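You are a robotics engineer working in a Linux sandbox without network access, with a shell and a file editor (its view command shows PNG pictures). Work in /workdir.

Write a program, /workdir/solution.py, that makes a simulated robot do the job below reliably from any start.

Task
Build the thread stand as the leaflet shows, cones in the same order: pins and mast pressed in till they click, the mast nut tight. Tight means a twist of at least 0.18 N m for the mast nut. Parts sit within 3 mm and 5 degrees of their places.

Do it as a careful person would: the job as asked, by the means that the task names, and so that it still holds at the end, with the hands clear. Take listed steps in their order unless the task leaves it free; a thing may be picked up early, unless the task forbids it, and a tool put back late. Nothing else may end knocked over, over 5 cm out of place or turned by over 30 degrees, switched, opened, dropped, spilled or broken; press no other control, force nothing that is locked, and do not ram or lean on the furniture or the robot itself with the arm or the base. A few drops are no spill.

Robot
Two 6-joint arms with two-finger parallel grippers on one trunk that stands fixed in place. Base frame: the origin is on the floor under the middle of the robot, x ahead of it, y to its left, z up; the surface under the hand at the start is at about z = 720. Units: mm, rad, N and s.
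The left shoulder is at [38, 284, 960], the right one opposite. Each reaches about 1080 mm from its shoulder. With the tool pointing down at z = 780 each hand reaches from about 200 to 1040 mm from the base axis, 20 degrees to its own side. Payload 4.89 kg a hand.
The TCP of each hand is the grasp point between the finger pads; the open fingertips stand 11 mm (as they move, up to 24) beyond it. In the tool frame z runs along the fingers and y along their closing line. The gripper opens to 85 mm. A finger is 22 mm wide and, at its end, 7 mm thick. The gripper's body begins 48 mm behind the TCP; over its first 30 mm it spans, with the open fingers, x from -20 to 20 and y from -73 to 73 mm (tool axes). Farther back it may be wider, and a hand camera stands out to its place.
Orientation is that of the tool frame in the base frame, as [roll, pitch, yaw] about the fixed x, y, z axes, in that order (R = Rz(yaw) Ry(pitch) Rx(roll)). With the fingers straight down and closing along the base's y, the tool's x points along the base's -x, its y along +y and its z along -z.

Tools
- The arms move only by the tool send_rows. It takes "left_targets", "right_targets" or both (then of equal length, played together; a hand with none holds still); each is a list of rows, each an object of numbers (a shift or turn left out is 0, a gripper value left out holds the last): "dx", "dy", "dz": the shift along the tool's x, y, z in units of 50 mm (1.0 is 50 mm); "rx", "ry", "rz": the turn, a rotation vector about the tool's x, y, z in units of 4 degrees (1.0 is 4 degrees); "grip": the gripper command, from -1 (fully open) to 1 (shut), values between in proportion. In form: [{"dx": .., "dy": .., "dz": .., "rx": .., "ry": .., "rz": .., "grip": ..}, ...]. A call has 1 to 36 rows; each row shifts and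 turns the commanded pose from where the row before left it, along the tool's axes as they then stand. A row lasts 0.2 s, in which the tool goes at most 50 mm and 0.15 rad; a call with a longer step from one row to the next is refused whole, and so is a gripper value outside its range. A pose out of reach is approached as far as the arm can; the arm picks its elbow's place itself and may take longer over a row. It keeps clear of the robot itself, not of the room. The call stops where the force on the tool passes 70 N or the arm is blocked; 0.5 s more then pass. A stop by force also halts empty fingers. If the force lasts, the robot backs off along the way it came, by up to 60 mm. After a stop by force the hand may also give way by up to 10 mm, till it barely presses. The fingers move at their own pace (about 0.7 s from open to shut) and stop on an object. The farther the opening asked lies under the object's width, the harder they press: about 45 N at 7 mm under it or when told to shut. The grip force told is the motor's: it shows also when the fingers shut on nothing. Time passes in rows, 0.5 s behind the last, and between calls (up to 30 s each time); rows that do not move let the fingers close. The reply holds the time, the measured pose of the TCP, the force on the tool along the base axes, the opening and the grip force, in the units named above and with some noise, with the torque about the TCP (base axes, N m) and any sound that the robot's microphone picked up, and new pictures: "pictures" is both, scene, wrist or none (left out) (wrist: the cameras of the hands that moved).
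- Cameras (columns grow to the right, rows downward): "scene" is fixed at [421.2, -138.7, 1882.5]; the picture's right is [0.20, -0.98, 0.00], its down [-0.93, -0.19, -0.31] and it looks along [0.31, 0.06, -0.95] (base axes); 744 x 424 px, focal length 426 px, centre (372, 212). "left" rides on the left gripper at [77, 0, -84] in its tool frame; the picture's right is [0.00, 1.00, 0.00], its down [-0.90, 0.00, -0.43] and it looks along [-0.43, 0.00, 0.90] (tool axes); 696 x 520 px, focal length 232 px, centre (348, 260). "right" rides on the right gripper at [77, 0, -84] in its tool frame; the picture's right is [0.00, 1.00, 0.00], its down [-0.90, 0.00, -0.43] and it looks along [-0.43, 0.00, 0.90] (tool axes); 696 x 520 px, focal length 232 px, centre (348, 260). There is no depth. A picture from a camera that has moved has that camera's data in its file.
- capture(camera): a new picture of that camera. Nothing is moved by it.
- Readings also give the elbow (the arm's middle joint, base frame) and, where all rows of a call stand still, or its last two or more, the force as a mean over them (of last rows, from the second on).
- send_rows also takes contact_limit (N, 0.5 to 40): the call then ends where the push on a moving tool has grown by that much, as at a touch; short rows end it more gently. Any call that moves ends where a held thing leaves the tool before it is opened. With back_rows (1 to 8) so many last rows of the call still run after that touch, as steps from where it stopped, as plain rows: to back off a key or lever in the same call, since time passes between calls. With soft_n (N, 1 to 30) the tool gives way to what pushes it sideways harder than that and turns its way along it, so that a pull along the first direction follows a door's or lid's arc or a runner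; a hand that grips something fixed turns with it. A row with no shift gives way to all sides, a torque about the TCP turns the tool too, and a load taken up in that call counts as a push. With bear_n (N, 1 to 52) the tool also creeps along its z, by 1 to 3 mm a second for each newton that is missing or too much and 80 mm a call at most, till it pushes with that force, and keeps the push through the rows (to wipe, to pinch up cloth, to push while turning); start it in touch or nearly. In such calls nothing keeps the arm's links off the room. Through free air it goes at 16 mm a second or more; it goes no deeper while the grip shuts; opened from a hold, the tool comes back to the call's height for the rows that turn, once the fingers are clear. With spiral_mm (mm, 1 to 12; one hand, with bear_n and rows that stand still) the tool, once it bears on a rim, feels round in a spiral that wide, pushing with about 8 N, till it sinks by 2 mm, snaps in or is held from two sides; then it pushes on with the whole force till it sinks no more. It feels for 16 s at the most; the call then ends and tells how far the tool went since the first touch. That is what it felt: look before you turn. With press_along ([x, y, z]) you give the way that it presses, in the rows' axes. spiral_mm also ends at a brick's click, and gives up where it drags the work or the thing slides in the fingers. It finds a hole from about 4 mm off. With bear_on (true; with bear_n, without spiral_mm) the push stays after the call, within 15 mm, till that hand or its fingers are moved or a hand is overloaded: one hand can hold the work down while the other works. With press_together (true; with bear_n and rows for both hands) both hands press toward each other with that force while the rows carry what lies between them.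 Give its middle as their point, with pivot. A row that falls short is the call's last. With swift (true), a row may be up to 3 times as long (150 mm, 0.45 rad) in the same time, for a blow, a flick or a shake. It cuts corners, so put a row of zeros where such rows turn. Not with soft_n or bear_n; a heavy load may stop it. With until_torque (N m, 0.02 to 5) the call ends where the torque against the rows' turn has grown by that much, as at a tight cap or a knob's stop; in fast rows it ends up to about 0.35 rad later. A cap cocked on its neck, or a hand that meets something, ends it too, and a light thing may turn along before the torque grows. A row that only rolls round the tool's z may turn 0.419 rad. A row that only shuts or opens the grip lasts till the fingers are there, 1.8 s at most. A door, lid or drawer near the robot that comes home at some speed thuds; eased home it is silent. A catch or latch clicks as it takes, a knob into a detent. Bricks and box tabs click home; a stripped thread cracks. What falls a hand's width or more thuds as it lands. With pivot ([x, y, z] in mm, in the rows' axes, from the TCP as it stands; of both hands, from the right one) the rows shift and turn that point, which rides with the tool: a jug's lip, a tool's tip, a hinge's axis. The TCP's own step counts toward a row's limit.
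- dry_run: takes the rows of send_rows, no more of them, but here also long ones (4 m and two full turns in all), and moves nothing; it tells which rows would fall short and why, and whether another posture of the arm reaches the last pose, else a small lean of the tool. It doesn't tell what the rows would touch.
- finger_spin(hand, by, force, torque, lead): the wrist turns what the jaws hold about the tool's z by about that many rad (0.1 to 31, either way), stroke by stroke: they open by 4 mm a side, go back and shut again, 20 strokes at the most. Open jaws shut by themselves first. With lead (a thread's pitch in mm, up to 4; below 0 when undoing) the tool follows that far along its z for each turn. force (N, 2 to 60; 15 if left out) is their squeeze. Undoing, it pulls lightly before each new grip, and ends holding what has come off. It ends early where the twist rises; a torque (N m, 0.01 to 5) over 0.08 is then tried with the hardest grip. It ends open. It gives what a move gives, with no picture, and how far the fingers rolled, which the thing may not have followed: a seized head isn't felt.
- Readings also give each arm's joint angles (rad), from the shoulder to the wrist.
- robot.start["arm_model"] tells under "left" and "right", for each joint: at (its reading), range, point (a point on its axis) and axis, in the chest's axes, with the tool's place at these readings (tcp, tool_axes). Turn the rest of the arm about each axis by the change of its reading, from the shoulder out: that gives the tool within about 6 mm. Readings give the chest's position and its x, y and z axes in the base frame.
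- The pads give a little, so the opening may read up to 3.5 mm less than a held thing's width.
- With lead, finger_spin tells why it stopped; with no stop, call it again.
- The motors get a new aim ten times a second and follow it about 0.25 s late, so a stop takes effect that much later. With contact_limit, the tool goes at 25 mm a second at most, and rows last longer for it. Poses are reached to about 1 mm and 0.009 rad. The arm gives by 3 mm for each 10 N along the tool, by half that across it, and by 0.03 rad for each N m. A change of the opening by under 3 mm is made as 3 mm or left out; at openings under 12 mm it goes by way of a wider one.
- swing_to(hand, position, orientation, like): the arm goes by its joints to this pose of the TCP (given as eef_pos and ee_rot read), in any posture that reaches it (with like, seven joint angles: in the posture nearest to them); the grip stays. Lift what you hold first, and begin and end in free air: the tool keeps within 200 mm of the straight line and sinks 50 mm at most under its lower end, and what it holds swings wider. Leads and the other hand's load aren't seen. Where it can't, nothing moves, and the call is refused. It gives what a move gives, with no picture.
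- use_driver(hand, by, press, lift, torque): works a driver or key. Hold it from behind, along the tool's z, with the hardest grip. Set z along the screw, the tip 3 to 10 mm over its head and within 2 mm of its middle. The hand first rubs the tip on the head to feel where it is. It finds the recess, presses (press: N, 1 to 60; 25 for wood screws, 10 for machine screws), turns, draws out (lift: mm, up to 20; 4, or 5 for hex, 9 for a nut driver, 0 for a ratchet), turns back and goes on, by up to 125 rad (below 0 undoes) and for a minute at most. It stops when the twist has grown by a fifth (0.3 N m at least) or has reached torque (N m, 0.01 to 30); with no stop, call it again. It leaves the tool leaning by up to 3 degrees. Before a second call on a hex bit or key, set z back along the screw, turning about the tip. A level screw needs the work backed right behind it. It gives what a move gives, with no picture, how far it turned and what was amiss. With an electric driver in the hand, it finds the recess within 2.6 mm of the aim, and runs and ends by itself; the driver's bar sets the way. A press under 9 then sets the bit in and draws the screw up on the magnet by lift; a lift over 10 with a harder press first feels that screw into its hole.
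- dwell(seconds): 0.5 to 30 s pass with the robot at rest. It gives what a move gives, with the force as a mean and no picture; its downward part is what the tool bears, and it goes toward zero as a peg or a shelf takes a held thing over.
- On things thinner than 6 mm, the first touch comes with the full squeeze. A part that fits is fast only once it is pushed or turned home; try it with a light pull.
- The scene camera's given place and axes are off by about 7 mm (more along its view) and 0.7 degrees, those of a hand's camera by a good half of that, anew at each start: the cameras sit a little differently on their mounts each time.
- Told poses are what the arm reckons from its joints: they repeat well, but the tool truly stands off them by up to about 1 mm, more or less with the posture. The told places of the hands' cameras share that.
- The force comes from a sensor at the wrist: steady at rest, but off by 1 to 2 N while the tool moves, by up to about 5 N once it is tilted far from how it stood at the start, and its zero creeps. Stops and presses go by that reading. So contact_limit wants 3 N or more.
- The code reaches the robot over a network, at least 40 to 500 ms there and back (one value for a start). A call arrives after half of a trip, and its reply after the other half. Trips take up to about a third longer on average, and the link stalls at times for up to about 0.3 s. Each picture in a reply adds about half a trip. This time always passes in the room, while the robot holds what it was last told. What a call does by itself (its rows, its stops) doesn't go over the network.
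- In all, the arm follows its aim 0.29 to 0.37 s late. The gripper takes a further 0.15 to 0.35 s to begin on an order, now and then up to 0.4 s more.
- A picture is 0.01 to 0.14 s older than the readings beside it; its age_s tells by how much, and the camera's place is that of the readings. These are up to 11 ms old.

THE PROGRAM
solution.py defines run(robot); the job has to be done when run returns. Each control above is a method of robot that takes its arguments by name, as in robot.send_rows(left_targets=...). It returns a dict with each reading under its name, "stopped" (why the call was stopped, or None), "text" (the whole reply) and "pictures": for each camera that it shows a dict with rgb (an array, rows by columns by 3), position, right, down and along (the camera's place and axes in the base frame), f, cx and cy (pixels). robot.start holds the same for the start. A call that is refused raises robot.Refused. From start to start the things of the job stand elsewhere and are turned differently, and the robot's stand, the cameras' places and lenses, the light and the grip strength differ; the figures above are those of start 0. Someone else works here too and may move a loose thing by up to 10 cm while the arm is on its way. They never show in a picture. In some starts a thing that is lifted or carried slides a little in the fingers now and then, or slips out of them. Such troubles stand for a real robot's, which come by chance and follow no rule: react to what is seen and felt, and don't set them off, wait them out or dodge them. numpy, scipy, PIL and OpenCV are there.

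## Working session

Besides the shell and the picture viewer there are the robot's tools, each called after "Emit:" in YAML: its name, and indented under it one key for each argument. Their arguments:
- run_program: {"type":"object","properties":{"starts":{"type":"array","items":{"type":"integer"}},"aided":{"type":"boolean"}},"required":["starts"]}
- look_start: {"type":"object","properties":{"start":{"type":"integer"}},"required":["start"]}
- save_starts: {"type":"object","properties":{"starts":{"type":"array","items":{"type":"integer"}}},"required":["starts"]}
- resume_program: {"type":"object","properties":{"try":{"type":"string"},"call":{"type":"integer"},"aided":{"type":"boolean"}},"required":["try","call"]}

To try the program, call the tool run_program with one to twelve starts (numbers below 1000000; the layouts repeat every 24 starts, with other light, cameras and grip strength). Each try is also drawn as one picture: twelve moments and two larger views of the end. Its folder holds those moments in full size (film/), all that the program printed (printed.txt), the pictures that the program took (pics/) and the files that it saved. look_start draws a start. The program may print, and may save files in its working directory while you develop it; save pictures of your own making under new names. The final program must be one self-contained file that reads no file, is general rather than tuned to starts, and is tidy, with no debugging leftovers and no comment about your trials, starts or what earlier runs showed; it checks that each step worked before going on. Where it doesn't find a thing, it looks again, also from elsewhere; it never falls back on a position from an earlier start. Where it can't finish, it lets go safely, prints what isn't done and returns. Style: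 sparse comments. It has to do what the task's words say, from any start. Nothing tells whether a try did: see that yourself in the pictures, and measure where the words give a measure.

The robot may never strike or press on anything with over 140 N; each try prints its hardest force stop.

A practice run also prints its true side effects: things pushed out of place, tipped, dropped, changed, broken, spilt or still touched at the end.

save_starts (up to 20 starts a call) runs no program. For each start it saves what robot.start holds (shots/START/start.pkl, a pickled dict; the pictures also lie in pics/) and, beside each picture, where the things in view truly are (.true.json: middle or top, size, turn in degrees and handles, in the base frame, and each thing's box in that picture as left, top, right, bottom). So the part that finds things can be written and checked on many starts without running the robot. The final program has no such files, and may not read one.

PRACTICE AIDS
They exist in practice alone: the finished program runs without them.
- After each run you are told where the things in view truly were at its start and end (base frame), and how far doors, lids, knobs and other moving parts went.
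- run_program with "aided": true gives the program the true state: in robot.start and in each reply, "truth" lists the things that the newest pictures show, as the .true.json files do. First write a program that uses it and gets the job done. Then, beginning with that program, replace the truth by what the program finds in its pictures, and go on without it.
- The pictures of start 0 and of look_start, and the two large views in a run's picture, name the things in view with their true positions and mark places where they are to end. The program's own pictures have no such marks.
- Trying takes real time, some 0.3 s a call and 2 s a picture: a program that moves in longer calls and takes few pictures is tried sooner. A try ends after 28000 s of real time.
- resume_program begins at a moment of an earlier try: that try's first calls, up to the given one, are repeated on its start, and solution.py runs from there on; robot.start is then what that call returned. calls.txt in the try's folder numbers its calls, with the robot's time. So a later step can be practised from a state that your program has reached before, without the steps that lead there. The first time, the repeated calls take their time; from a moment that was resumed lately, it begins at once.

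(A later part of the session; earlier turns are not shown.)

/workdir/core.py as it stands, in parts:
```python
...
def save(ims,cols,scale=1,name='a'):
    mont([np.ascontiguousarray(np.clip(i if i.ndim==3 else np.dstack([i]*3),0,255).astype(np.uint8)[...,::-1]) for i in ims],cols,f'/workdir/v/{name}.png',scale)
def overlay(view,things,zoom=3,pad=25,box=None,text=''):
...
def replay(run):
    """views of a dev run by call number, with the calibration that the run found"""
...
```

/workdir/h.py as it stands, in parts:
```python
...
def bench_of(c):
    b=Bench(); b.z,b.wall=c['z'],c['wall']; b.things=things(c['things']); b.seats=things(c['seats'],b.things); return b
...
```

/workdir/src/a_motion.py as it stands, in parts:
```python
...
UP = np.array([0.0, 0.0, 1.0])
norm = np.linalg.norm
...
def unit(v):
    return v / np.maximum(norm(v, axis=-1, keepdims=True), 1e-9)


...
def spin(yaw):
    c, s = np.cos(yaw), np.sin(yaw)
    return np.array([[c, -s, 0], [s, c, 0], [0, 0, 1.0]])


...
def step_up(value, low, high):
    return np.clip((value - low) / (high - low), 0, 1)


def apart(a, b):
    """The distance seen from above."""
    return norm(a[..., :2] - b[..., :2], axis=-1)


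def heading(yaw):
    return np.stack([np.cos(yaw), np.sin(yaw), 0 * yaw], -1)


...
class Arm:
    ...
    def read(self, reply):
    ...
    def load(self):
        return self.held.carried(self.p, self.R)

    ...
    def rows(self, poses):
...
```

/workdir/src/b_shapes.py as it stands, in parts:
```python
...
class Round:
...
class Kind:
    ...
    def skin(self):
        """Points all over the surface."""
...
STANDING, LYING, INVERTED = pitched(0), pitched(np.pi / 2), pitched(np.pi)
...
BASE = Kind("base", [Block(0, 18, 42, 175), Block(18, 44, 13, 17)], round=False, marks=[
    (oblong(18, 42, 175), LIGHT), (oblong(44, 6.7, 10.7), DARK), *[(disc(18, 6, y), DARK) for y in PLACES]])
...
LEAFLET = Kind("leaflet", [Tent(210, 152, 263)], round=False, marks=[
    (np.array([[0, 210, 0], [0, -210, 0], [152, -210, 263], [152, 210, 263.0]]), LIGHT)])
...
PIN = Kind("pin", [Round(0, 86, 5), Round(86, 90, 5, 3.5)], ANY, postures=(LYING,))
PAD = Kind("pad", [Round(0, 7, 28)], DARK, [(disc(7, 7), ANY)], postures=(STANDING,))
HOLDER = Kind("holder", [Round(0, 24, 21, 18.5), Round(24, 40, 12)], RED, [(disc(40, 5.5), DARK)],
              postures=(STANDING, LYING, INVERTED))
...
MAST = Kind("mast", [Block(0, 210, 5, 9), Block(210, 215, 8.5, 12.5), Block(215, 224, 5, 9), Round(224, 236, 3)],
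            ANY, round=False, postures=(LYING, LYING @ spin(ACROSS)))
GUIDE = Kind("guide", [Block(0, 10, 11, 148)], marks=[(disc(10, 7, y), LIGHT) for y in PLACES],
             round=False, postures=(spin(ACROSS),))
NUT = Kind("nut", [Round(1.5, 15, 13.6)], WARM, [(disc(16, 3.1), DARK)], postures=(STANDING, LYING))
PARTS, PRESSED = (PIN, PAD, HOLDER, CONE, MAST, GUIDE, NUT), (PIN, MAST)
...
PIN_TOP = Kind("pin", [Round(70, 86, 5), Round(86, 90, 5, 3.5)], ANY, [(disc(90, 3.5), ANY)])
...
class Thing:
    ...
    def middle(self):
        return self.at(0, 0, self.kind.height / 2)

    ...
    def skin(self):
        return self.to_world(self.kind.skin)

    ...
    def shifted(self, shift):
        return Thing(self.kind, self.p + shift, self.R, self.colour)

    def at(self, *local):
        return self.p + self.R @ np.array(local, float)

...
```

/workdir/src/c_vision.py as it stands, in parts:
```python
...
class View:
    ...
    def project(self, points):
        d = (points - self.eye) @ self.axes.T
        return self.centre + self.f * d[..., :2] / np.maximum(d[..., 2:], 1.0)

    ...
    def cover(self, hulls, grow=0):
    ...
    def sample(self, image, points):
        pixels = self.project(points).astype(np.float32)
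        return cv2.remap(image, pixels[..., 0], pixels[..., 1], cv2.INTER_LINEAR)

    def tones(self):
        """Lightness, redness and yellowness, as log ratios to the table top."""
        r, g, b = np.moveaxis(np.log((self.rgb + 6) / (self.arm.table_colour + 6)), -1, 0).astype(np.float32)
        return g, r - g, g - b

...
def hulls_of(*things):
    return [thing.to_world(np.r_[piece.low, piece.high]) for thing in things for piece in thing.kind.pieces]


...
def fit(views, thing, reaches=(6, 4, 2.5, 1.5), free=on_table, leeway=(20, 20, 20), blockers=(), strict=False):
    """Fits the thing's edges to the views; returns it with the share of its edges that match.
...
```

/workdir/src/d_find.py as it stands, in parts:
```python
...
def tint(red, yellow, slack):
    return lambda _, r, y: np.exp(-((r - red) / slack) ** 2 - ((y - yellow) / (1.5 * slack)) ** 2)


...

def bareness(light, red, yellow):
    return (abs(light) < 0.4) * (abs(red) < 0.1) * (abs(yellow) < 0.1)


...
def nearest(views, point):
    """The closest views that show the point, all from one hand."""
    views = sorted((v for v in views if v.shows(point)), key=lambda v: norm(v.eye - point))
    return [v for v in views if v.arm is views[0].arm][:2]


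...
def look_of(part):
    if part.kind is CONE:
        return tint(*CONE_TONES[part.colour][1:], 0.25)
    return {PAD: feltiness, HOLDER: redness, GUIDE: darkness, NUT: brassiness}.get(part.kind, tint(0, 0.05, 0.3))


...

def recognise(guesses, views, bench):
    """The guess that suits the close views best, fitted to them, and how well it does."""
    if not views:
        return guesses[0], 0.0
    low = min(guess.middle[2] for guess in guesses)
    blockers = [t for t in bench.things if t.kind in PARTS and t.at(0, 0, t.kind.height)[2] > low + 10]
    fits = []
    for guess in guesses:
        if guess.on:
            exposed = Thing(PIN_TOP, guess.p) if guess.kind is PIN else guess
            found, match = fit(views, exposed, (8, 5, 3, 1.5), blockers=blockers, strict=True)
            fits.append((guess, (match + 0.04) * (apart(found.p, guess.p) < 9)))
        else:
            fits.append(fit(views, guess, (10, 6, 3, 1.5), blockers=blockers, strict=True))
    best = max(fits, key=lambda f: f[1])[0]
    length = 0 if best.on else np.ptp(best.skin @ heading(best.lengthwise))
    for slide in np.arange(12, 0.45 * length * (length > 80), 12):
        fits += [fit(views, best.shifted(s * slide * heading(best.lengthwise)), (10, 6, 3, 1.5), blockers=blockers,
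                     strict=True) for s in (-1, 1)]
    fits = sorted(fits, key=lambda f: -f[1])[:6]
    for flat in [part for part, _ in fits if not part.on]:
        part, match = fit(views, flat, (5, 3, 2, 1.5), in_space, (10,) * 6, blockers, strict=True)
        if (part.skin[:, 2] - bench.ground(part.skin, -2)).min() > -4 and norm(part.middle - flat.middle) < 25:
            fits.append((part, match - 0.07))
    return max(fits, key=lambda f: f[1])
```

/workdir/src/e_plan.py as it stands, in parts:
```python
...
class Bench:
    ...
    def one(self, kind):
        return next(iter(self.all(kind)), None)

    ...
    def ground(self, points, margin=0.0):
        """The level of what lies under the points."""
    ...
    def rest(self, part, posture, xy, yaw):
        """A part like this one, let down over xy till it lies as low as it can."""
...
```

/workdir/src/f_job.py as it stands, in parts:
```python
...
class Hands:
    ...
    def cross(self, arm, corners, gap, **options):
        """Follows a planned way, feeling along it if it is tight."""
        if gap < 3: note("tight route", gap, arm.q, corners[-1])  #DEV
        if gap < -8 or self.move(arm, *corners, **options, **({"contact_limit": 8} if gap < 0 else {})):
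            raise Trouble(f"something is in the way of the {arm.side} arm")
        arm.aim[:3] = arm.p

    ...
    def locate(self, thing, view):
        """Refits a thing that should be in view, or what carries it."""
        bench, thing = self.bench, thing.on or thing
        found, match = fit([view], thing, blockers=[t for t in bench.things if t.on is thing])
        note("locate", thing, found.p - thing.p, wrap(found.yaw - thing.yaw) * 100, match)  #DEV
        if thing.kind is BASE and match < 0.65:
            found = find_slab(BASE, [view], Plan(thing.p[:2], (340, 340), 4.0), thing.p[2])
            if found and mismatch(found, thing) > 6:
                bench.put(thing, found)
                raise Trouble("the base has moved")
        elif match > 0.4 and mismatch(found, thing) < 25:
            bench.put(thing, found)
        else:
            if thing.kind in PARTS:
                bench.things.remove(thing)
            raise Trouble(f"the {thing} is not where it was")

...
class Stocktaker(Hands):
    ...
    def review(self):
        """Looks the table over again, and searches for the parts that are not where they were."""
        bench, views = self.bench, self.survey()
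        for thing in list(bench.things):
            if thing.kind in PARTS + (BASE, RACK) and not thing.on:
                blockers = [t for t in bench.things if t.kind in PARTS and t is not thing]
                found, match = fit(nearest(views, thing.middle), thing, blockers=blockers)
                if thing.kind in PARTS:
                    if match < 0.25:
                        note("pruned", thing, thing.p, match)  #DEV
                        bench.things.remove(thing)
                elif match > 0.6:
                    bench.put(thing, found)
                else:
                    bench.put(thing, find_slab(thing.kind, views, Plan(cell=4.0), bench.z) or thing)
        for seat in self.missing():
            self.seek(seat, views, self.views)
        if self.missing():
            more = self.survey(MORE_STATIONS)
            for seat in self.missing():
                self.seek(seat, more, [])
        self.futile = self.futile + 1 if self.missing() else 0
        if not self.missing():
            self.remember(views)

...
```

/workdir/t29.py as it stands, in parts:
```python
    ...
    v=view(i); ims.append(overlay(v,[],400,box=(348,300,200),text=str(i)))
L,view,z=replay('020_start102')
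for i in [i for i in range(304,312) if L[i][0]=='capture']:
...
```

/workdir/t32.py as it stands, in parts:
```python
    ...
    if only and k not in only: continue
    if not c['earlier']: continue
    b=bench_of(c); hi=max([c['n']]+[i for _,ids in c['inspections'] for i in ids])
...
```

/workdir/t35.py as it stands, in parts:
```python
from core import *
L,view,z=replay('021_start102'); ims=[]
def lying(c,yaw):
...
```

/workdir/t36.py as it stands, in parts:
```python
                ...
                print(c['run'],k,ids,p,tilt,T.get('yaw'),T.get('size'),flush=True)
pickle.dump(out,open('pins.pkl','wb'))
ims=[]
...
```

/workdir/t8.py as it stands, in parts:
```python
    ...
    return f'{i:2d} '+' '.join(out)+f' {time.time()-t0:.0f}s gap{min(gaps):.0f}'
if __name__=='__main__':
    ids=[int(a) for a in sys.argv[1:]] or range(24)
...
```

View /workdir/v/a.png

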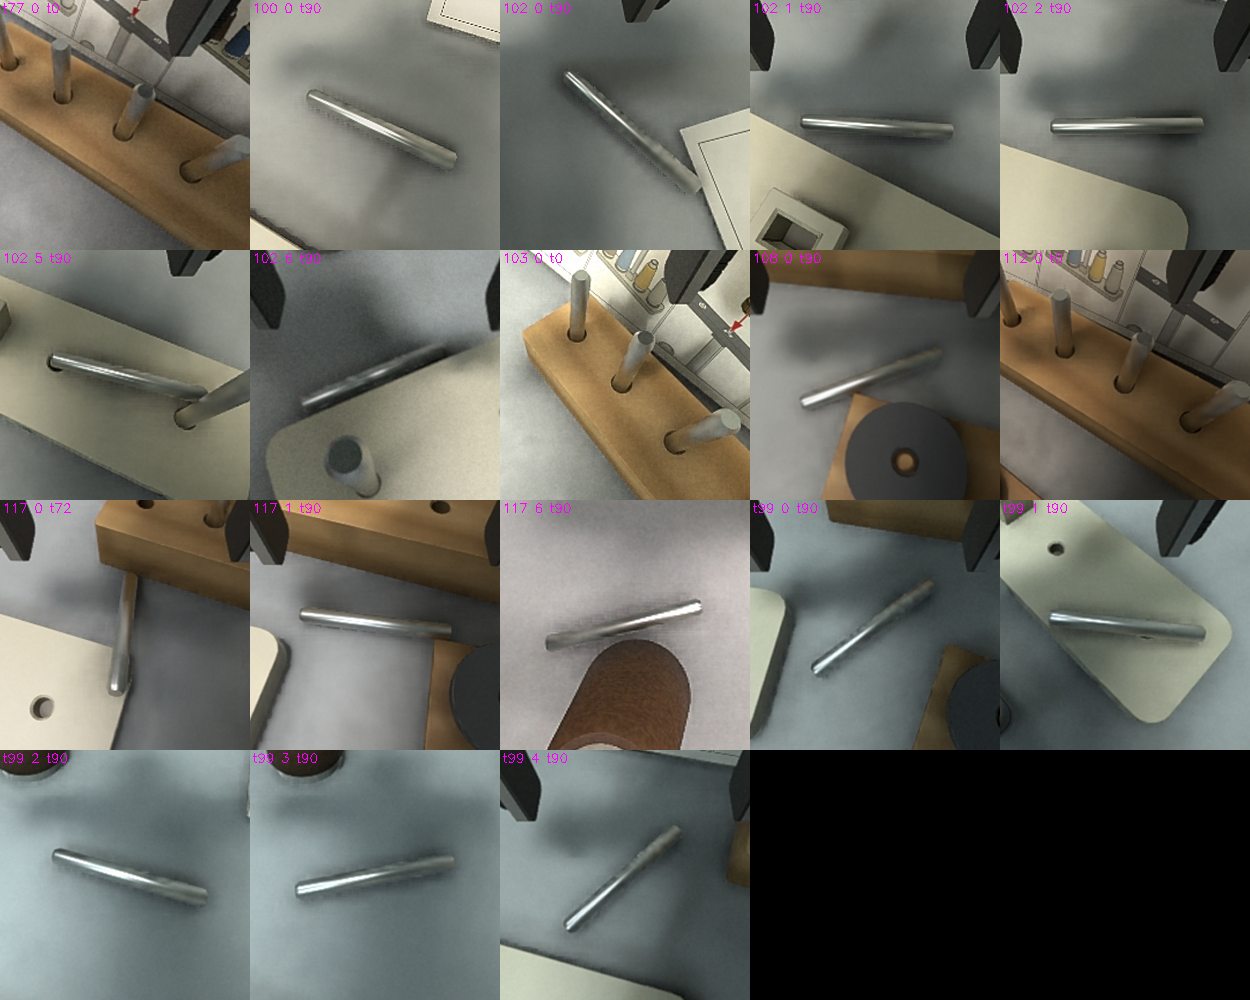

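```bash
cd /workdir; cat > t37.py <<'E'
# lying pin recognition from perturbed guesses
from h import *
import sys,core
D=[o for o in pickle.load(open('pins.pkl','rb')) if o['tilt']>45]
D+=[dict(run='021_start102',src='020_start102',k=6,ids=ids,p=np.array([805,51,725.]),tilt=90,yaw=174.) for ids in ([62,65,68],[218,221,224],[277,280,283])]
data_=[]
for o in D:
    L,view,z=replay(o['run']); c=pickle.load(open(f"cases/{o.get('src',o['run'])}.pkl",'rb'))[o['k']]
    data_.append((o,[view(i) for i in o['ids']],bench_of(c))); del L,view
def trial(label):
    rng=np.random.default_rng(0); rows=[]
    for o,views,b in data_:
        az=np.radians(o['yaw']+90); res=[]
        for n in range(3):
            xy=o['p'][:2]+(spin(az)@[rng.uniform(-25,25),rng.uniform(-8,8),0])[:2]
            g=[b.rest(Thing(PIN,np.zeros(3)),LYING,xy+d,az+rng.uniform(-.12,.12)+t) for d,t in ((np.zeros(2),0),(rng.uniform(-8,8,2),np.pi))]
            part,m=recognise(g,views,b); d=part.middle-o['p']
            res.append((d@heading(az),d@heading(az+np.pi/2),d[2],m))
        res=np.array(res); rows.append(res)
        if 'v' in sys.argv: print(o['run'][-3:],o['k'],res.round(1).tolist())
    R=np.concatenate(rows); bad=(abs(R[:,0])>6)|(abs(R[:,1])>3)|(abs(R[:,2])>4)
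    print(label,'bad',bad.sum(),'of',len(R),[f"{data_[i][0]['run'][-3:]}.{data_[i][0]['k']}" for i in np.where(bad)[0]//3],'rms',np.sqrt((R[~bad,:3]**2).mean(0)),'match',np.percentile(R[~bad,3],[0,25,50,100]),flush=True)
if __name__=='__main__':
    for lab,out,r in eval(sys.argv[1]):
        PIN.outline=out; PIN.pieces=[Round(0,86,r),Round(86,90,r,3.5)] if lab[-1]!='1' else [Round(0,90,r)]; trial(lab)
E
(time python t37.py "[('any',ANY,5),('light5',LIGHT,5)]") > e1.log 2>&1 & (python t37.py "[('light5_1',LIGHT,5),('light4.3_1',LIGHT,4.3)]") > e2.log 2>&1; wait; cat e1.log e2.log
```

```text
any bad 24 of 54 ['100.0', '102.1', '102.2', '102.5', '102.6', '108.0', '108.0', '117.0', '117.0', '117.0', '117.1', '117.6', '117.6', '117.6', 't99.0', 't99.0', 't99.3', 't99.3', 't99.4', 't99.4', 't99.4', '102.6', '102.6', '102.6'] rms [0.93 1.11 1.28] match [0.25 0.44 0.57 0.75]
light5 bad 40 of 54 ['102.0', '102.0', '102.1', '102.1', '102.2', '102.2', '102.2', '102.5', '102.6', '108.0', '108.0', '108.0', '117.0', '117.0', '117.0', '117.1', '117.1', '117.6', '117.6', '117.6', 't99.0', 't99.0', 't99.0', 't99.1', 't99.1', 't99.1', 't99.2', 't99.2', 't99.2', 't99.3', 't99.3', 't99.4', 't99.4', '102.6', '102.6', '102.6', '102.6', '102.6', '102.6', '102.6'] rms [0.68 1.51 1.2 ] match [0.11 0.23 0.26 0.36]

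real	2m54.064s
user	2m51.787s
sys	0m0.818s
light5_1 bad 35 of 54 ['100.0', '102.0', '102.0', '102.0', '102.1', '102.1', '102.2', '102.5', '108.0', '108.0', '108.0', '117.0', '117.0', '117.0', '117.1', '117.1', '117.6', '117.6', '117.6', 't99.0', 't99.0', 't99.0', 't99.1', 't99.1', 't99.1', 't99.3', 't99.3', 't99.3', 't99.4', 't99.4', '102.6', '102.6', '102.6', '102.6', '102.6'] rms [0.86 1.55 0.83] match [0.17 0.22 0.23 0.35]
light4.3_1 bad 21 of 54 ['100.0', '102.0', '102.0', '102.5', '102.6', '108.0', '108.0', '117.0', '117.0', '117.0', '117.6', '117.6', 't99.0', 't99.1', 't99.2', 't99.4', '102.6', '102.6', '102.6', '102.6', '102.6'] rms [1.61 1.64 0.88] match [0.11 0.16 0.28 0.4 ]
```

```bash
cd /workdir; cat > t38.py <<'E'
from t37 import *
import t37
def gleam(light, red, yellow):
    ridge = cv2.morphologyEx(cv2.GaussianBlur(light,(0,0),0.8), cv2.MORPH_TOPHAT, cv2.getStructuringElement(cv2.MORPH_ELLIPSE, (15, 15)))
    return step_up(ridge, 0.04, 0.25)
ims=[]
for o,views,b in data_:
    for v in views[:2]:
        c=v.project(o['p']); h=75*v.f/norm(v.eye-o['p']); w=copy.copy(v); w.rgb=np.dstack([255*gleam(*v.tones())*~v.hand]*3)
        ims.append(overlay(w,[],170,box=(*c,h),text=f"{o['run'][-3:]} {o['k']}"))
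save(ims,7)
E
python t38.py; cat src/a_motion.py
```

```text
"""Builds the thread stand: pins, pads, holders, cones, mast, guide, nut."""
import copy
import itertools
from dataclasses import dataclass, field
from functools import cached_property

import cv2
import numpy as np
from scipy.ndimage import gaussian_filter1d, map_coordinates
from scipy.optimize import least_squares
from scipy.sparse import coo_matrix
from scipy.sparse.csgraph import dijkstra
from scipy.spatial.transform import Rotation

UP = np.array([0.0, 0.0, 1.0])
norm = np.linalg.norm


class Trouble(Exception):
    """A step did not work out; the message says what was seen or felt."""


def unit(v):
    return v / np.maximum(norm(v, axis=-1, keepdims=True), 1e-9)


def wrap(angle, period=2 * np.pi):
    return (angle + period / 2) % period - period / 2


def spin(yaw):
    c, s = np.cos(yaw), np.sin(yaw)
    return np.array([[c, -s, 0], [s, c, 0], [0, 0, 1.0]])


def pitched(angle):
    c, s = np.cos(angle), np.sin(angle)
    return np.array([[c, 0, s], [0, 1.0, 0], [-s, 0, c]])


def step_up(value, low, high):
    return np.clip((value - low) / (high - low), 0, 1)


def apart(a, b):
    """The distance seen from above."""
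    return norm(a[..., :2] - b[..., :2], axis=-1)


def heading(yaw):
    return np.stack([np.cos(yaw), np.sin(yaw), 0 * yaw], -1)


# ---------------------------------------------------------------- arms
# A pose is [x, y, z, yaw, tilt]. The jaws always close along a level line;
# tilt swings the fingers about that line, towards the heading yaw.

SHOULDER, OFFSET, UPPER, FORE, WRIST, HAND = (60, 420, 960), 134, 425, 392, 100, 242
MAX_STRETCH, MAX_ROLL = 814, np.radians(171)
CAMERA = np.array([77.0, 0, -84])


def tool_axes(q):
    ahead, tilt = heading(q[..., 3]), q[..., 4:5]
    x = -ahead * np.cos(tilt) - UP * np.sin(tilt)
    z = ahead * np.sin(tilt) - UP * np.cos(tilt)
    return np.stack([x, np.cross(z, x), z], -1)


def between(a, b, step=45.0, turn=0.13):
    """The poses after a, up to b."""
    d = b - a
    n = max(1, int(np.ceil(max(norm(d[:3]) / step, norm(d[3:]) / turn))))
    return a + d * np.arange(1, n + 1)[:, None] / n


def moved(q, shift):
    return q + np.r_[shift, 0, 0]


def withdrawn(q, distance):
    back = -tool_axes(q)[..., 2]
    return q + distance * np.concatenate([back, 0 * back[..., :2]], -1)


class Arm:
    def __init__(self, robot, side):
        self.robot, self.side = robot, side
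        self.sign = 1 if side == "left" else -1
        self.shoulder = np.array(SHOULDER) * [1.0, self.sign, 1]
        self.camera_fix, self.table = np.zeros(6), None  # as calibrated; the table's level as this arm sees it
        self.table_colour = np.full(3, 140.0)
        self.held, self.hold = None, None  # the load in the tool's frame, and how it is held
        self.shut_width, self.clicked = 0.0, False
        self.read(robot.start)
        self.sync()
        self.idle_force = self.force

    def read(self, reply):
        self.reply = reply
        get = lambda name: np.array(reply[f"{self.side}_{name}"], float)
        self.p, self.R = get("eef_pos"), Rotation.from_euler("xyz", get("ee_rot")).as_matrix()
        self.force, self.torque = get("ft_force"), get("wrist_torque")
        self.width, self.squeeze = float(get("grip_width")), float(get("gripper_force"))
        self.clicked |= "snap" in str(reply.get("heard"))
        pan, *_, roll = -self.sign * get("joint angles")
        yaw = np.arctan2(-self.R[0, 1], self.R[1, 1])
        tilt = np.arctan2(-self.R[2, 0], -self.R[2, 2])
        self.q = np.r_[self.p, pan - roll + wrap(yaw - pan + roll), tilt]
        return reply

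    def sync(self):
        self.aim, self.aim_axes = self.q.copy(), self.R

    def links(self, q):
        """Joint places for poses q, with how far the arm is stretched and the wrist rolled."""
        axes = tool_axes(q)
        x, z = axes[..., 0], axes[..., 2]
        wrist = q[..., :3] - HAND * z
        d = wrist - self.shoulder
        radius = np.maximum(norm(d[..., :2], axis=-1), OFFSET)
        pan = np.arctan2(d[..., 1], d[..., 0]) + self.sign * np.arcsin(OFFSET / radius)
        out, left = heading(pan), heading(pan + np.pi / 2)
        link = unit(np.cross(z, left))
        bend = wrist - WRIST * link
        a, b = ((bend - self.shoulder) * out).sum(-1), bend[..., 2] - self.shoulder[2]
        stretch = np.hypot(a, b)
        cosine = (UPPER ** 2 + stretch ** 2 - FORE ** 2) / (2 * UPPER * stretch)
        rise = np.arctan2(b, a) + np.arccos(np.clip(cosine, -1, 1))
        elbow = self.shoulder + UPPER * (out * np.cos(rise)[..., None] + UP * np.sin(rise)[..., None])
        roll = np.arctan2((np.cross(-link, x) * z).sum(-1), (-link * x).sum(-1))
        roll = pan - q[..., 3] + wrap(roll - pan + q[..., 3])
        ok = (stretch < MAX_STRETCH) & (a > 220) & (abs(roll) < MAX_ROLL)
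        ok &= abs((z * left).sum(-1)) < 0.8
        return dict(axes=axes, wrist=wrist, bend=bend, elbow=elbow, link=link,
                    outward=left * self.sign, stretch=stretch, roll=roll, ok=ok)

    def load(self):
        return self.held.carried(self.p, self.R)

    def gripping(self):
        return self.width > self.shut_width - 3 and self.squeeze > 1.2

    def bearing(self, point):
        d = np.asarray(point)[:2] - self.shoulder[:2]
        return np.arctan2(d[1], d[0])

    def rows(self, poses):
        rows = []
        for q in poses:
            axes = tool_axes(q)
            shift = self.aim_axes.T @ (q[:3] - self.aim[:3]) / 50
            turn = Rotation.from_matrix(self.aim_axes.T @ axes).as_rotvec(degrees=True) / 4
            rows.append(dict(zip(("dx", "dy", "dz", "rx", "ry", "rz"), map(float, np.r_[shift, turn]))))
            self.aim, self.aim_axes = q.copy(), axes
        return rows

    def send(self, rows, **options):
        reply = self.read(self.robot.send_rows(**{f"{self.side}_targets": rows}, **options))
        if reply["stopped"]:
            self.sync()
        return reply["stopped"]

    def follow(self, *corners, step=45.0, **options):
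        """Goes through the corners; returns why it was stopped, or None."""
        corners = [self.aim, *corners]
        poses = np.concatenate([between(a, b, step) for a, b in zip(corners, corners[1:])])
        for start in range(0, len(poses), 36):
            if self.send(self.rows(poses[start:start + 36]), **options):
                return self.reply["stopped"]

    def wait(self, seconds=0.5):
        self.read(self.robot.dwell(seconds=seconds))

    def jaws(self, width):
        """Sends the fingers to the width and waits till they rest."""
        opening = width > self.width
        self.send([{"grip": 1 - width / 42.5}])
        for _ in range(4):
            before = self.width
            if opening and before > width - 2.5:
                break
            self.wait()
            if abs(self.width - before) < 0.5:
                break

    def settle(self, target, point=np.zeros(3), within=0.45):
        """Brings a point that rides with the tool (tool axes) over the target."""
        for _ in range(4):
            miss = (target - self.p - self.R @ point) * [1, 1, 0]
            if norm(miss) < within:
                break
            self.follow(moved(self.aim, miss if norm(miss) > 1.5 else 0.7 * miss))

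    def picture(self):
        return self.robot.capture(camera=self.side)["pictures"][self.side]
```

View /workdir/v/a.png

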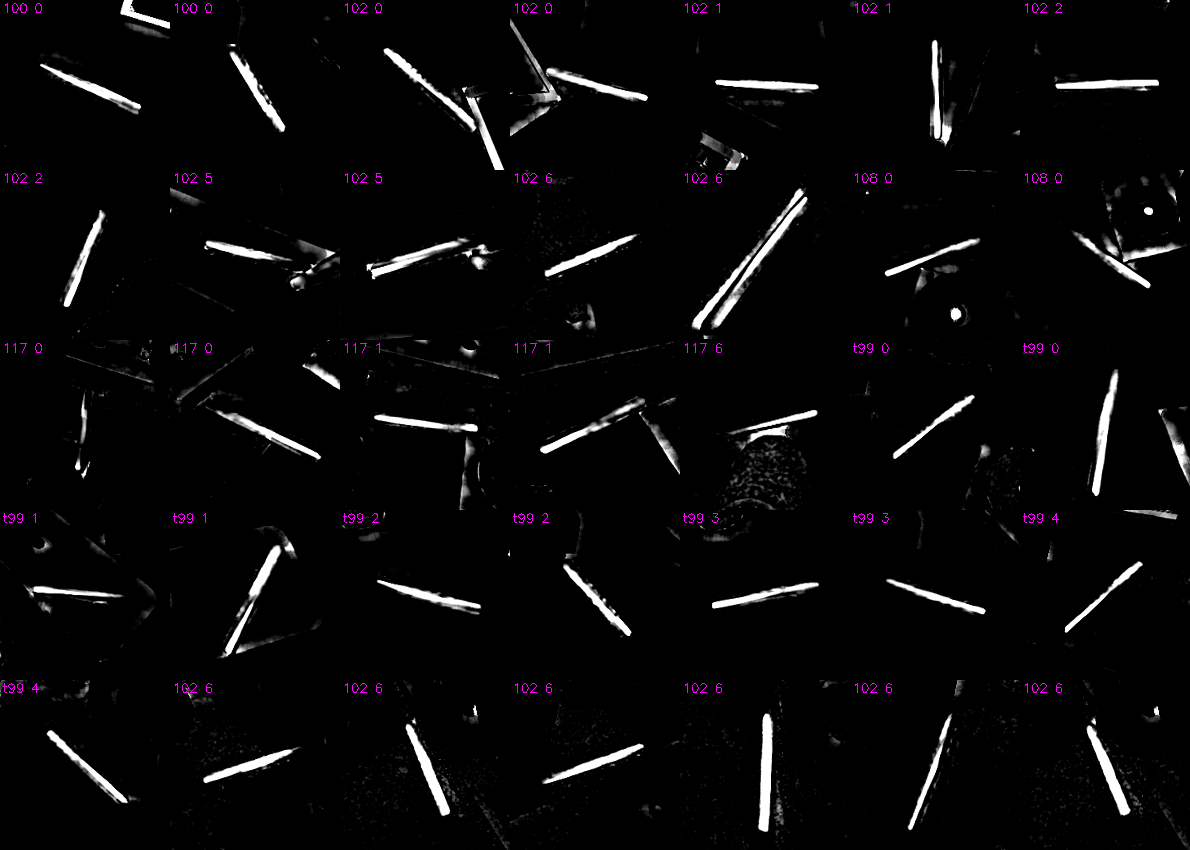

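```bash
cd /workdir; python - <<'E'
import re
p='src/d_find.py'; s=open(p).read()
s=s.replace('''def bareness(light''','''def gleam(light, red, yellow):
    """Light streaks, as run along a steel pin."""
    kernel = cv2.getStructuringElement(cv2.MORPH_ELLIPSE, (15, 15))
    return step_up(cv2.morphologyEx(cv2.GaussianBlur(light, (0, 0), 0.8), cv2.MORPH_TOPHAT, kernel), 0.04, 0.25)


def bareness(light''')
s=s.replace('''def recognise(guesses''','''def trace_pin(guess, views, bench, spread):
    """Lays a pin on the gleam near the guess; spread is in mm along and across it, and in rad of yaw and slope."""
    images = [cv2.GaussianBlur(gleam(*view.tones()) * ~view.hand, (0, 0), 1.2) for view in views]
    along = np.r_[np.linspace(-42, 42, 15), -57, -50, 50, 57]
    weights = np.r_[np.ones(15), -np.ones(4) / 2]
    yaw = np.arctan2(guess.axis[1], guess.axis[0])
    rng = np.random.default_rng(0)
    poses = np.r_[0, 0, yaw, np.arcsin(guess.axis[2])] + spread * rng.normal(size=(3000, 4))
    for shrink in 0.6 ** np.arange(2, 9):
        axes = heading(poses[:, 2]) * np.cos(poses[:, 3:]) + UP * np.sin(poses[:, 3:])
        points = (guess.middle + poses[:, :2] @ spin(yaw).T[:2])[:, None] + axes[:, None] * along[:, None]
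        points[..., 2] += (bench.ground(points[:, :15]) + 5.3 - points[:, :15, 2]).max(1, keepdims=True)
        merit = sum(view.sample(image, points) for view, image in zip(views, images)) @ weights / (15 * len(views))
        best = np.argsort(0.004 * (points[:, 7, 2] - bench.z) * abs(poses[:, 3]) - merit)[:30]
        poses = np.repeat(poses[best], 40, 0) + shrink * spread * rng.normal(size=(1200, 4))
    axis, side = axes[best[0]], unit(np.cross(UP, axes[best[0]]))
    return Thing(PIN, points[best[0], 7] - 45 * axis, np.c_[np.cross(side, axis), side, axis]), merit[best[0]]


def recognise(guesses''')
open(p,'w').write(s)
E
cat > t38.py <<'E'
from t37 import *
import t37
def A(g,views,b): return trace_pin(g[0],views,b,np.array([18,9,.15,.15]))
def B(g,views,b):
    t,m=A(g,views,b); return fit(views,t,(2.5,1.5))[0],m
def C(g,views,b):
    t,m=A(g,views,b); return fit(views,t,(2.5,1.5),in_space,(3,)*6)[0],m
def D1(g,views,b): return trace_pin(g[0],views[:1],b,np.array([18,9,.15,.0]))
def E1(g,views,b):
    t,m=D1(g,views,b); return fit(views[:1],t,(2.5,1.5))[0],m
for f in sys.argv[1].split(','):
    t37.recognise=eval(f); t0=time.time(); trial(f); print(time.time()-t0)
E
python t38.py A,B,C > e1.log 2>&1 & python t38.py D1,E1 >e2.log 2>&1; wait; cat e1.log e2.log
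```

```text
A bad 4 of 54 ['117.0', '117.0', '117.0', '117.6'] rms [1.39 0.48 1.97] match [0.66 0.87 0.91 0.96]
7.472700834274292
B bad 4 of 54 ['117.0', '117.0', '117.0', '117.6'] rms [1.23 0.78 1.97] match [0.66 0.87 0.91 0.96]
9.513257503509521
C bad 4 of 54 ['117.0', '117.0', '117.0', '117.6'] rms [1.05 0.65 1.33] match [0.66 0.87 0.91 0.96]
9.743388175964355
D1 bad 11 of 54 ['102.5', '102.5', '102.5', '117.0', '117.0', '117.0', '117.1', 't99.1', 't99.1', 't99.1', 't99.4'] rms [1.49 1.11 0.94] match [0.66 0.93 0.95 1.  ]
5.2350687980651855
E1 bad 11 of 54 ['102.5', '102.5', '102.5', '117.0', '117.0', '117.0', '117.1', 't99.1', 't99.1', 't99.1', 't99.4'] rms [1.28 1.11 0.94] match [0.66 0.93 0.95 1.  ]
6.2160890102386475
```

```bash
cd /workdir; sed -i 's/np.argsort(0.004 \* (points\[:, 7, 2\] - bench.z) \* abs(poses\[:, 3\]) - merit)/np.argsort(0.008 * points[:, 7, 2] - merit)/' src/d_find.py; python t38.py A v | cut -c1-150; python - <<'E'
import sys; sys.argv=['x']
from t37 import *
o,views,b=[d for d in data_ if d[0]['run']=='020_start117'][0]
print(o['T']); az=np.radians(o['yaw']+90)
g=b.rest(Thing(PIN,np.zeros(3)),LYING,o['p'][:2],az); print(g.middle,g.axis,b.one(BASE).p)
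t,m=trace_pin(g,views,b,np.array([18,9,.15,.15])); print(t.middle,t.axis,m)
save([overlay(v,[t],400,box=(*v.project(o['p']),100)) for v in views],3)
E
```

```text
100 0 [[-0.2, -1.1, 0.2, 0.9], [-1.1, -1.1, 0.2, 0.9], [-1.0, -1.0, 0.2, 0.9]]
102 0 [[0.1, -0.2, 1.6, 0.9], [0.4, -0.2, 1.6, 0.9], [0.2, -0.2, 1.6, 0.9]]
102 1 [[-1.5, 0.2, 1.1, 1.0], [-1.5, 0.2, 0.9, 1.0], [-1.7, 0.2, 0.9, 1.0]]
102 2 [[0.7, 0.3, 0.9, 1.0], [0.6, 0.2, 0.9, 1.0], [0.6, 0.2, 1.0, 1.0]]
102 5 [[-0.3, -0.6, 1.2, 0.7], [-0.3, -0.6, 1.1, 0.7], [-0.3, -0.6, 1.2, 0.7]]
102 6 [[-1.2, -0.5, 2.5, 0.9], [-1.1, -0.5, 2.5, 0.9], [-1.2, -0.5, 2.4, 0.9]]
108 0 [[-2.6, 0.1, -0.0, 0.9], [-2.6, 0.2, -0.1, 0.9], [-2.5, 0.1, -0.1, 0.9]]
117 0 [[-0.7, -2.0, -9.9, 0.3], [-10.8, 4.2, -12.2, 0.3], [-11.3, 5.1, -11.4, 0.3]]
117 1 [[2.4, -0.7, 1.5, 0.9], [2.5, -0.7, 1.5, 0.9], [1.7, -0.7, 1.6, 0.9]]
117 6 [[1.7, 0.7, 0.7, 0.7], [1.0, 0.7, 0.6, 0.7], [1.5, 0.7, 0.6, 0.7]]
t99 0 [[0.5, 0.0, 0.8, 0.9], [0.4, 0.0, 0.7, 0.9], [0.4, -0.0, 0.6, 0.9]]
t99 1 [[2.2, -0.3, 2.1, 0.8], [2.0, -0.3, 2.2, 0.8], [2.0, -0.4, 2.1, 0.8]]
t99 2 [[-0.4, 0.7, 0.8, 0.9], [-0.5, 0.6, 1.2, 0.9], [-0.5, 0.7, 1.1, 0.9]]
t99 3 [[1.1, 0.4, 0.0, 0.9], [0.6, 0.4, 0.0, 0.9], [0.6, 0.4, 0.0, 0.9]]
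t99 4 [[-0.1, -0.4, 0.4, 1.0], [-0.1, -0.4, 0.3, 1.0], [0.4, -0.4, 0.2, 0.9]]
102 6 [[-1.5, -0.2, 1.7, 0.9], [-1.6, -0.2, 2.0, 0.9], [-1.6, -0.3, 1.7, 0.9]]
102 6 [[-0.2, -0.1, 2.2, 0.9], [0.0, -0.1, 2.3, 0.9], [-0.0, -0.1, 2.6, 0.9]]
102 6 [[-2.0, -0.2, 2.7, 0.9], [-1.9, -0.1, 2.6, 0.9], [-1.9, -0.2, 2.6, 0.9]]
A bad 3 of 54 ['117.0', '117.0', '117.0'] rms [1.34 0.47 1.47] match [0.66 0.87 0.91 0.96]
7.118247985839844
{'name': 'spool pin', 'centre': [805.0, -192.0, 738.0], 'size': [10.0, 10.0, 90.0], 'yaw': -30.0, 'tilt': 72, 'foot_top_z': [719.0, 757.0]}
[ 805.   -192.    725.32] [0.5  0.87 0.  ] [747.73 -29.43 720.32]
[ 794.76 -199.31  727.96] [0.9  0.44 0.06] 0.2964405646909856
```

View /workdir/v/a.png

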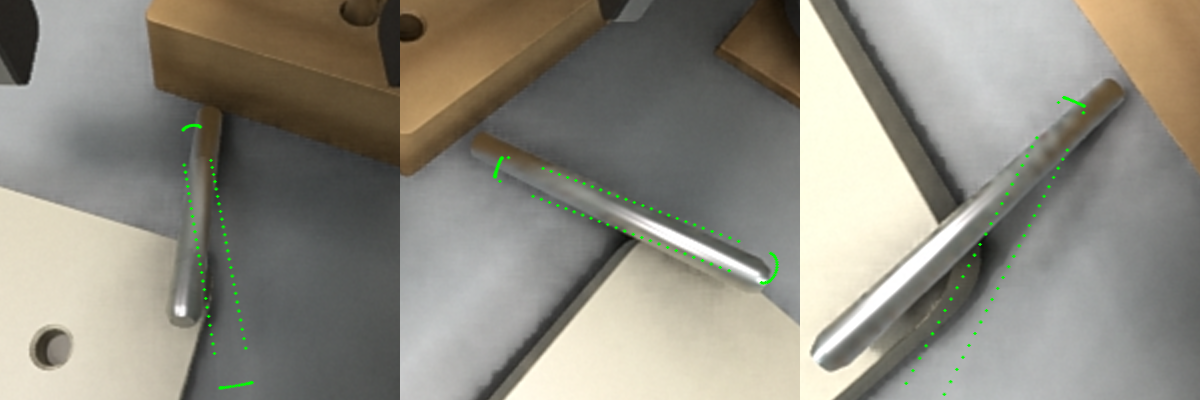

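```bash
cd /workdir; sed -i 's/view.sample(image, points) for view, image in zip(views, images)) @ weights/view.sample(image, points + 2.5 * UP) for view, image in zip(views, images)) @ weights/' src/d_find.py
sed -i "s/^def A(g,views,b).*/def A(g,views,b): return trace_pin(g[0],views,b,np.array([18,9,.2,.25]))/" t38.py; sed -i "s/^data_=\[\]/data_=[]\nfor o in D:\n    if o['tilt']==72: o['yaw']=-90.+0/" t37.py; python t38.py A v | cut -c1-150
```

```text
100 0 [[-0.7, -0.9, 0.2, 0.9], [-0.5, -1.0, 0.2, 0.9], [-1.0, -0.9, 0.2, 0.9]]
102 0 [[-0.0, -0.3, 0.9, 0.9], [0.3, -0.2, 0.9, 0.9], [0.1, -0.3, 0.9, 0.9]]
102 1 [[-0.8, 0.2, 0.9, 0.9], [-1.3, 0.1, 0.9, 0.9], [-1.1, 0.2, 0.9, 0.9]]
102 2 [[1.2, 0.5, 0.9, 0.9], [1.0, 0.3, 0.9, 0.9], [1.0, 0.4, 0.9, 0.9]]
102 5 [[0.0, -0.8, 0.9, 0.7], [-0.1, -0.7, 0.9, 0.7], [-0.1, -0.7, 0.9, 0.7]]
102 6 [[-1.3, -0.4, 1.4, 0.9], [-1.4, -0.5, 1.4, 0.9], [-1.3, -0.6, 1.4, 0.9]]
108 0 [[-2.7, -0.2, -0.1, 0.8], [-2.6, -0.2, -0.1, 0.8], [-2.8, -0.2, -0.1, 0.8]]
117 0 [[-0.5, 2.8, 0.3, 0.6], [-0.6, 2.9, 0.2, 0.6], [-1.1, 2.7, 0.3, 0.6]]
117 1 [[1.4, -0.9, 0.6, 0.9], [2.0, -0.8, 0.6, 0.9], [1.8, -0.8, 0.6, 0.9]]
117 6 [[12.8, 0.8, 0.6, 0.6], [6.8, 0.9, 0.6, 0.6], [0.8, 0.9, 0.7, 0.6]]
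t99 0 [[-0.7, 0.1, -0.0, 0.9], [0.3, 0.2, 0.0, 0.9], [-0.7, 0.1, -0.0, 0.9]]
t99 1 [[0.8, -0.5, 0.0, 0.7], [0.6, -0.5, 0.0, 0.7], [1.1, -0.5, 0.0, 0.7]]
t99 2 [[0.5, 0.8, -0.0, 0.9], [0.5, 0.7, -0.0, 0.9], [0.5, 0.8, 0.0, 0.9]]
t99 3 [[0.4, 0.5, 0.0, 0.9], [0.8, 0.6, -0.0, 0.9], [0.5, 0.5, -0.0, 0.9]]
t99 4 [[-0.7, -0.3, 0.0, 0.9], [0.1, -0.2, -0.0, 0.9], [-0.5, -0.2, 0.0, 0.9]]
102 6 [[-1.7, -0.4, 0.9, 0.9], [-1.8, -0.4, 0.9, 0.9], [-1.8, -0.5, 0.9, 0.9]]
102 6 [[0.6, -0.4, 1.2, 0.9], [0.5, -0.3, 1.0, 0.9], [0.6, -0.3, 1.1, 0.9]]
102 6 [[-1.5, -0.6, 1.2, 0.9], [-1.6, -0.6, 1.3, 0.9], [-1.6, -0.6, 1.2, 0.9]]
A bad 2 of 54 ['117.6', '117.6'] rms [1.17 0.85 0.74] match [0.57 0.84 0.9  0.95]
7.284982919692993
```

```bash
cd /workdir; python - <<'E'
p='src/d_find.py'; s=open(p).read()
a=s.index('def trace_pin'); b=s.index('def recognise')
s=s[:a]+'''def trace_pin(guess, views, bench, spread):
    """Lays a pin on the gleam near the guess; spread gives how far along, across and up (mm), in yaw and in slope."""
    known = hulls_of(*[t for t in bench.things if t.kind in PARTS + (LEAFLET,) and t is not guess])
    images = [cv2.GaussianBlur(gleam(*v.tones()) * ~(v.hand | v.cover(known)), (0, 0), 1.2) for v in views]
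    along, weights = np.r_[np.linspace(-42, 42, 15), -57, -50, 50, 57], np.r_[np.ones(15), -np.ones(4) / 2] / 15
    yaw, rng = np.arctan2(guess.axis[1], guess.axis[0]), np.random.default_rng(0)
    poses = np.r_[0, 0, 0, yaw, np.arcsin(guess.axis[2])] + spread * rng.normal(size=(4000, 5))
    for shrink in 0.6 ** np.arange(2, 10):
        axes = heading(poses[:, 3]) * np.cos(poses[:, 4:]) + UP * np.sin(poses[:, 4:])
        points = (guess.middle + poses[:, :3] @ spin(yaw).T)[:, None] + axes[:, None] * along[:, None]
        points[..., 2] += np.maximum(bench.ground(points[:, :15]) + 5 - points[:, :15, 2], 0).max(1, keepdims=True)
        match = np.mean([view.sample(image, points + 2.5 * UP) for view, image in zip(views, images)], 0) @ weights
        best = np.argsort(0.008 * points[:, 7, 2] - match)[:30]
        poses = np.repeat(poses[best], 40, 0) + shrink * np.array(spread) * rng.normal(size=(1200, 5))
    axis = axes[best[0]]
    side = unit(np.cross(UP, axis))
    return Thing(PIN, points[best[0], 7] - 45 * axis, np.c_[np.cross(side, axis), side, axis]), match[best[0]]


def refit(thing, views, bench, blockers=()):
    """Corrects the pose of a thing that should be about where it was."""
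    if thing.kind is PIN:
        return trace_pin(thing, views, bench, (3, 3, 0, 0.04, 0))
    return fit(views, thing, blockers=blockers)


'''+s[b:]
a=s.index('def recognise')
s=s[:a]+'''def recognise(guesses, views, bench):
    """The guess that suits the views best, fitted to them, and how well it does."""
    if not views:
        return guesses[0], 0.0
    low = min(guess.middle[2] for guess in guesses)
    blockers = [t for t in bench.things if t.kind in PARTS and t.at(0, 0, t.kind.height)[2] > low + 10]

    def fitted(guess, reaches=(10, 6, 3, 1.5), *freedom):
        return fit(views, guess, reaches, *freedom, blockers=blockers, strict=True)

    fits, loose = [], [guess for guess in guesses if not guess.on]
    for guess in [guess for guess in guesses if guess.on]:
        found, match = fitted(Thing(PIN_TOP, guess.p) if guess.kind is PIN else guess, (8, 5, 3, 1.5))
        fits.append((guess, (match + 0.04) * (apart(found.p, guess.p) < 9)))
    if loose and loose[0].kind is PIN:
        traced = [trace_pin(guess, views, bench, (18, 9, 6, 0.2, 0.25)) for guess in loose[:3]]
        fits += [(pin, match - 0.2) for pin, match in traced]
    elif loose:
        flat = [fitted(guess) for guess in loose]
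        best = max(flat, key=lambda f: f[1])[0]
        line = heading(best.lengthwise)
        length = np.ptp(best.skin @ line)
        for slide in np.arange(12, 0.45 * length * (length > 80), 12):
            flat += [fitted(best.shifted(s * slide * line)) for s in (-1, 1)]
        for level, _ in sorted(flat, key=lambda f: -f[1])[:6]:
            part, match = fitted(level, (5, 3, 2, 1.5), in_space, (10,) * 6)
            if (part.skin[:, 2] - bench.ground(part.skin, -2)).min() > -4 and norm(part.middle - level.middle) < 25:
                fits.append((part, match - 0.07))
        fits += flat
    return max(fits, key=lambda f: f[1])
'''
s=s.replace('''    return {PAD: feltiness, HOLDER: redness, GUIDE: darkness, NUT: brassiness}.get(part.kind, tint(0, 0.05, 0.3))''',
'''    return {PIN: gleam, PAD: feltiness, HOLDER: redness, MAST: tint(0, 0.05, 0.3), GUIDE: darkness, NUT: brassiness}[part.kind]''')
open(p,'w').write(s)
p='src/f_job.py'; s=open(p).read()
s=s.replace("found, match = fit([view], thing, blockers=[t for t in bench.things if t.on is thing])","found, match = refit(thing, [view], bench, [t for t in bench.things if t.on is thing])")
s=s.replace("found, match = fit(nearest(views, thing.middle), thing, blockers=blockers)","found, match = refit(thing, nearest(views, thing.middle), bench, blockers)")
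open(p,'w').write(s)
E
sed -i "s/    if not c\['earlier'\]: continue/    if not c['earlier'] or os.environ.get('KIND',c['wanted']['kind'])!=c['wanted']['kind']: continue/; s/^import sys,core/import sys,core,os/" t32.py
(KIND=pin python t32.py '020_start10*' > e1.log 2>&1 &  (KIND=pin python t32.py '020_start[19][19]*'; KIND=pin python t32.py '019*') > e2.log 2>&1; wait); cat e1.log e2.log
```

```text
100 0  pin [90] leads 1.19@234 1.19@234 0.61@303 0.55@2 0.20@223 rec 0.49@234 t90 ADOPT@234.3 6s
102 0  pin [90] leads 1.26@276 0.81@176 0.79@1 0.68@258 0.65@207 rec 0.58@326 t90 ADOPT@325.6 5s
102 1  pin [90] leads 1.11@256 1.07@387 0.92@5 0.63@102 0.61@103 rec 0.45@256 t0 rec 0.73@423 t90 ADOPT@422.6 5s
102 2  pin [90] leads 1.25@179 1.19@2 0.96@118 0.76@219 0.67@142 rec 0.52@178 t0 ADOPT@178.3 5s
102 3  pin [90] leads 1.41@51 1.33@238 0.83@206 0.75@275 0.46@154 rec 0.60@50 t0 ADOPT@50.4 4s
102 6  pin [90] leads 1.26@7 1.24@364 0.96@178 0.76@407 0.70@450 rec 0.69@2 t91 ADOPT@1.9 5s
103 0  pin [0] leads 1.49@1 0.72@179 0.20@403 0.20@330 0.20@235 rec 0.70@1 t0 ADOPT@0.8 4s
108 0  pin [90] leads 0.90@13 0.72@112 0.63@337 0.28@230 0.28@154 rec 0.63@3 t90 ADOPT@2.7 4s
112 0  pin [0] leads 1.56@85 0.39@377 0.20@453 0.20@276 0.20@209 rec 0.70@84 t90 ADOPT@83.8 5s
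117 0  pin [72] leads 1.43@23 0.91@131 0.88@305 0.65@126 0.36@72 rec 0.37@7 t71 rec 0.27@151 t97 rec 0.34@305 t0 ADOPT@6.6 6s
117 1  pin [90] leads 1.23@118 1.19@1 0.93@5 0.78@109 0.77@85 rec 0.28@87 t0 rec 0.67@2 t90 ADOPT@2.0 6s
117 6  pin [90] leads 0.90@285 0.58@275 0.56@5 0.49@318 0.48@5 rec 0.35@284 t0 rec 0.19@276 t0 rec 0.45@2 t90 ADOPT@1.9 5s
t99 0  pin [90] leads 0.63@133 0.54@6 0.43@286 0.20@364 0.20@179 rec 0.21@133 t0 rec 0.71@0 t90 ADOPT@0.4 5s
t99 1  pin [90] leads 0.93@13 0.68@226 0.46@262 0.41@182 0.20@76 rec 0.55@1 t90 ADOPT@1.1 4s
t99 2  pin [90] leads 0.80@293 0.60@248 0.49@5 0.46@145 0.41@197 rec 0.30@293 t0 rec 0.20@249 t0 rec 0.67@1 t90 ADOPT@0.9 5s
t99 3  pin [90] leads 0.76@312 0.61@267 0.48@5 0.44@149 0.39@140 rec 0.28@312 t0 rec 0.20@268 t0 rec 0.69@1 t90 ADOPT@0.6 4s
t99 4  pin [90] leads 1.34@115 0.78@15 0.72@144 0.67@185 0.20@278 rec 0.29@105 t0 rec 0.75@1 t90 ADOPT@0.8 6s
t77 0  pin [0] leads 1.47@23 0.47@265 0.43@442 0.20@519 0.20@338 rec 0.67@1 t0 ADOPT@1.3 4s
```

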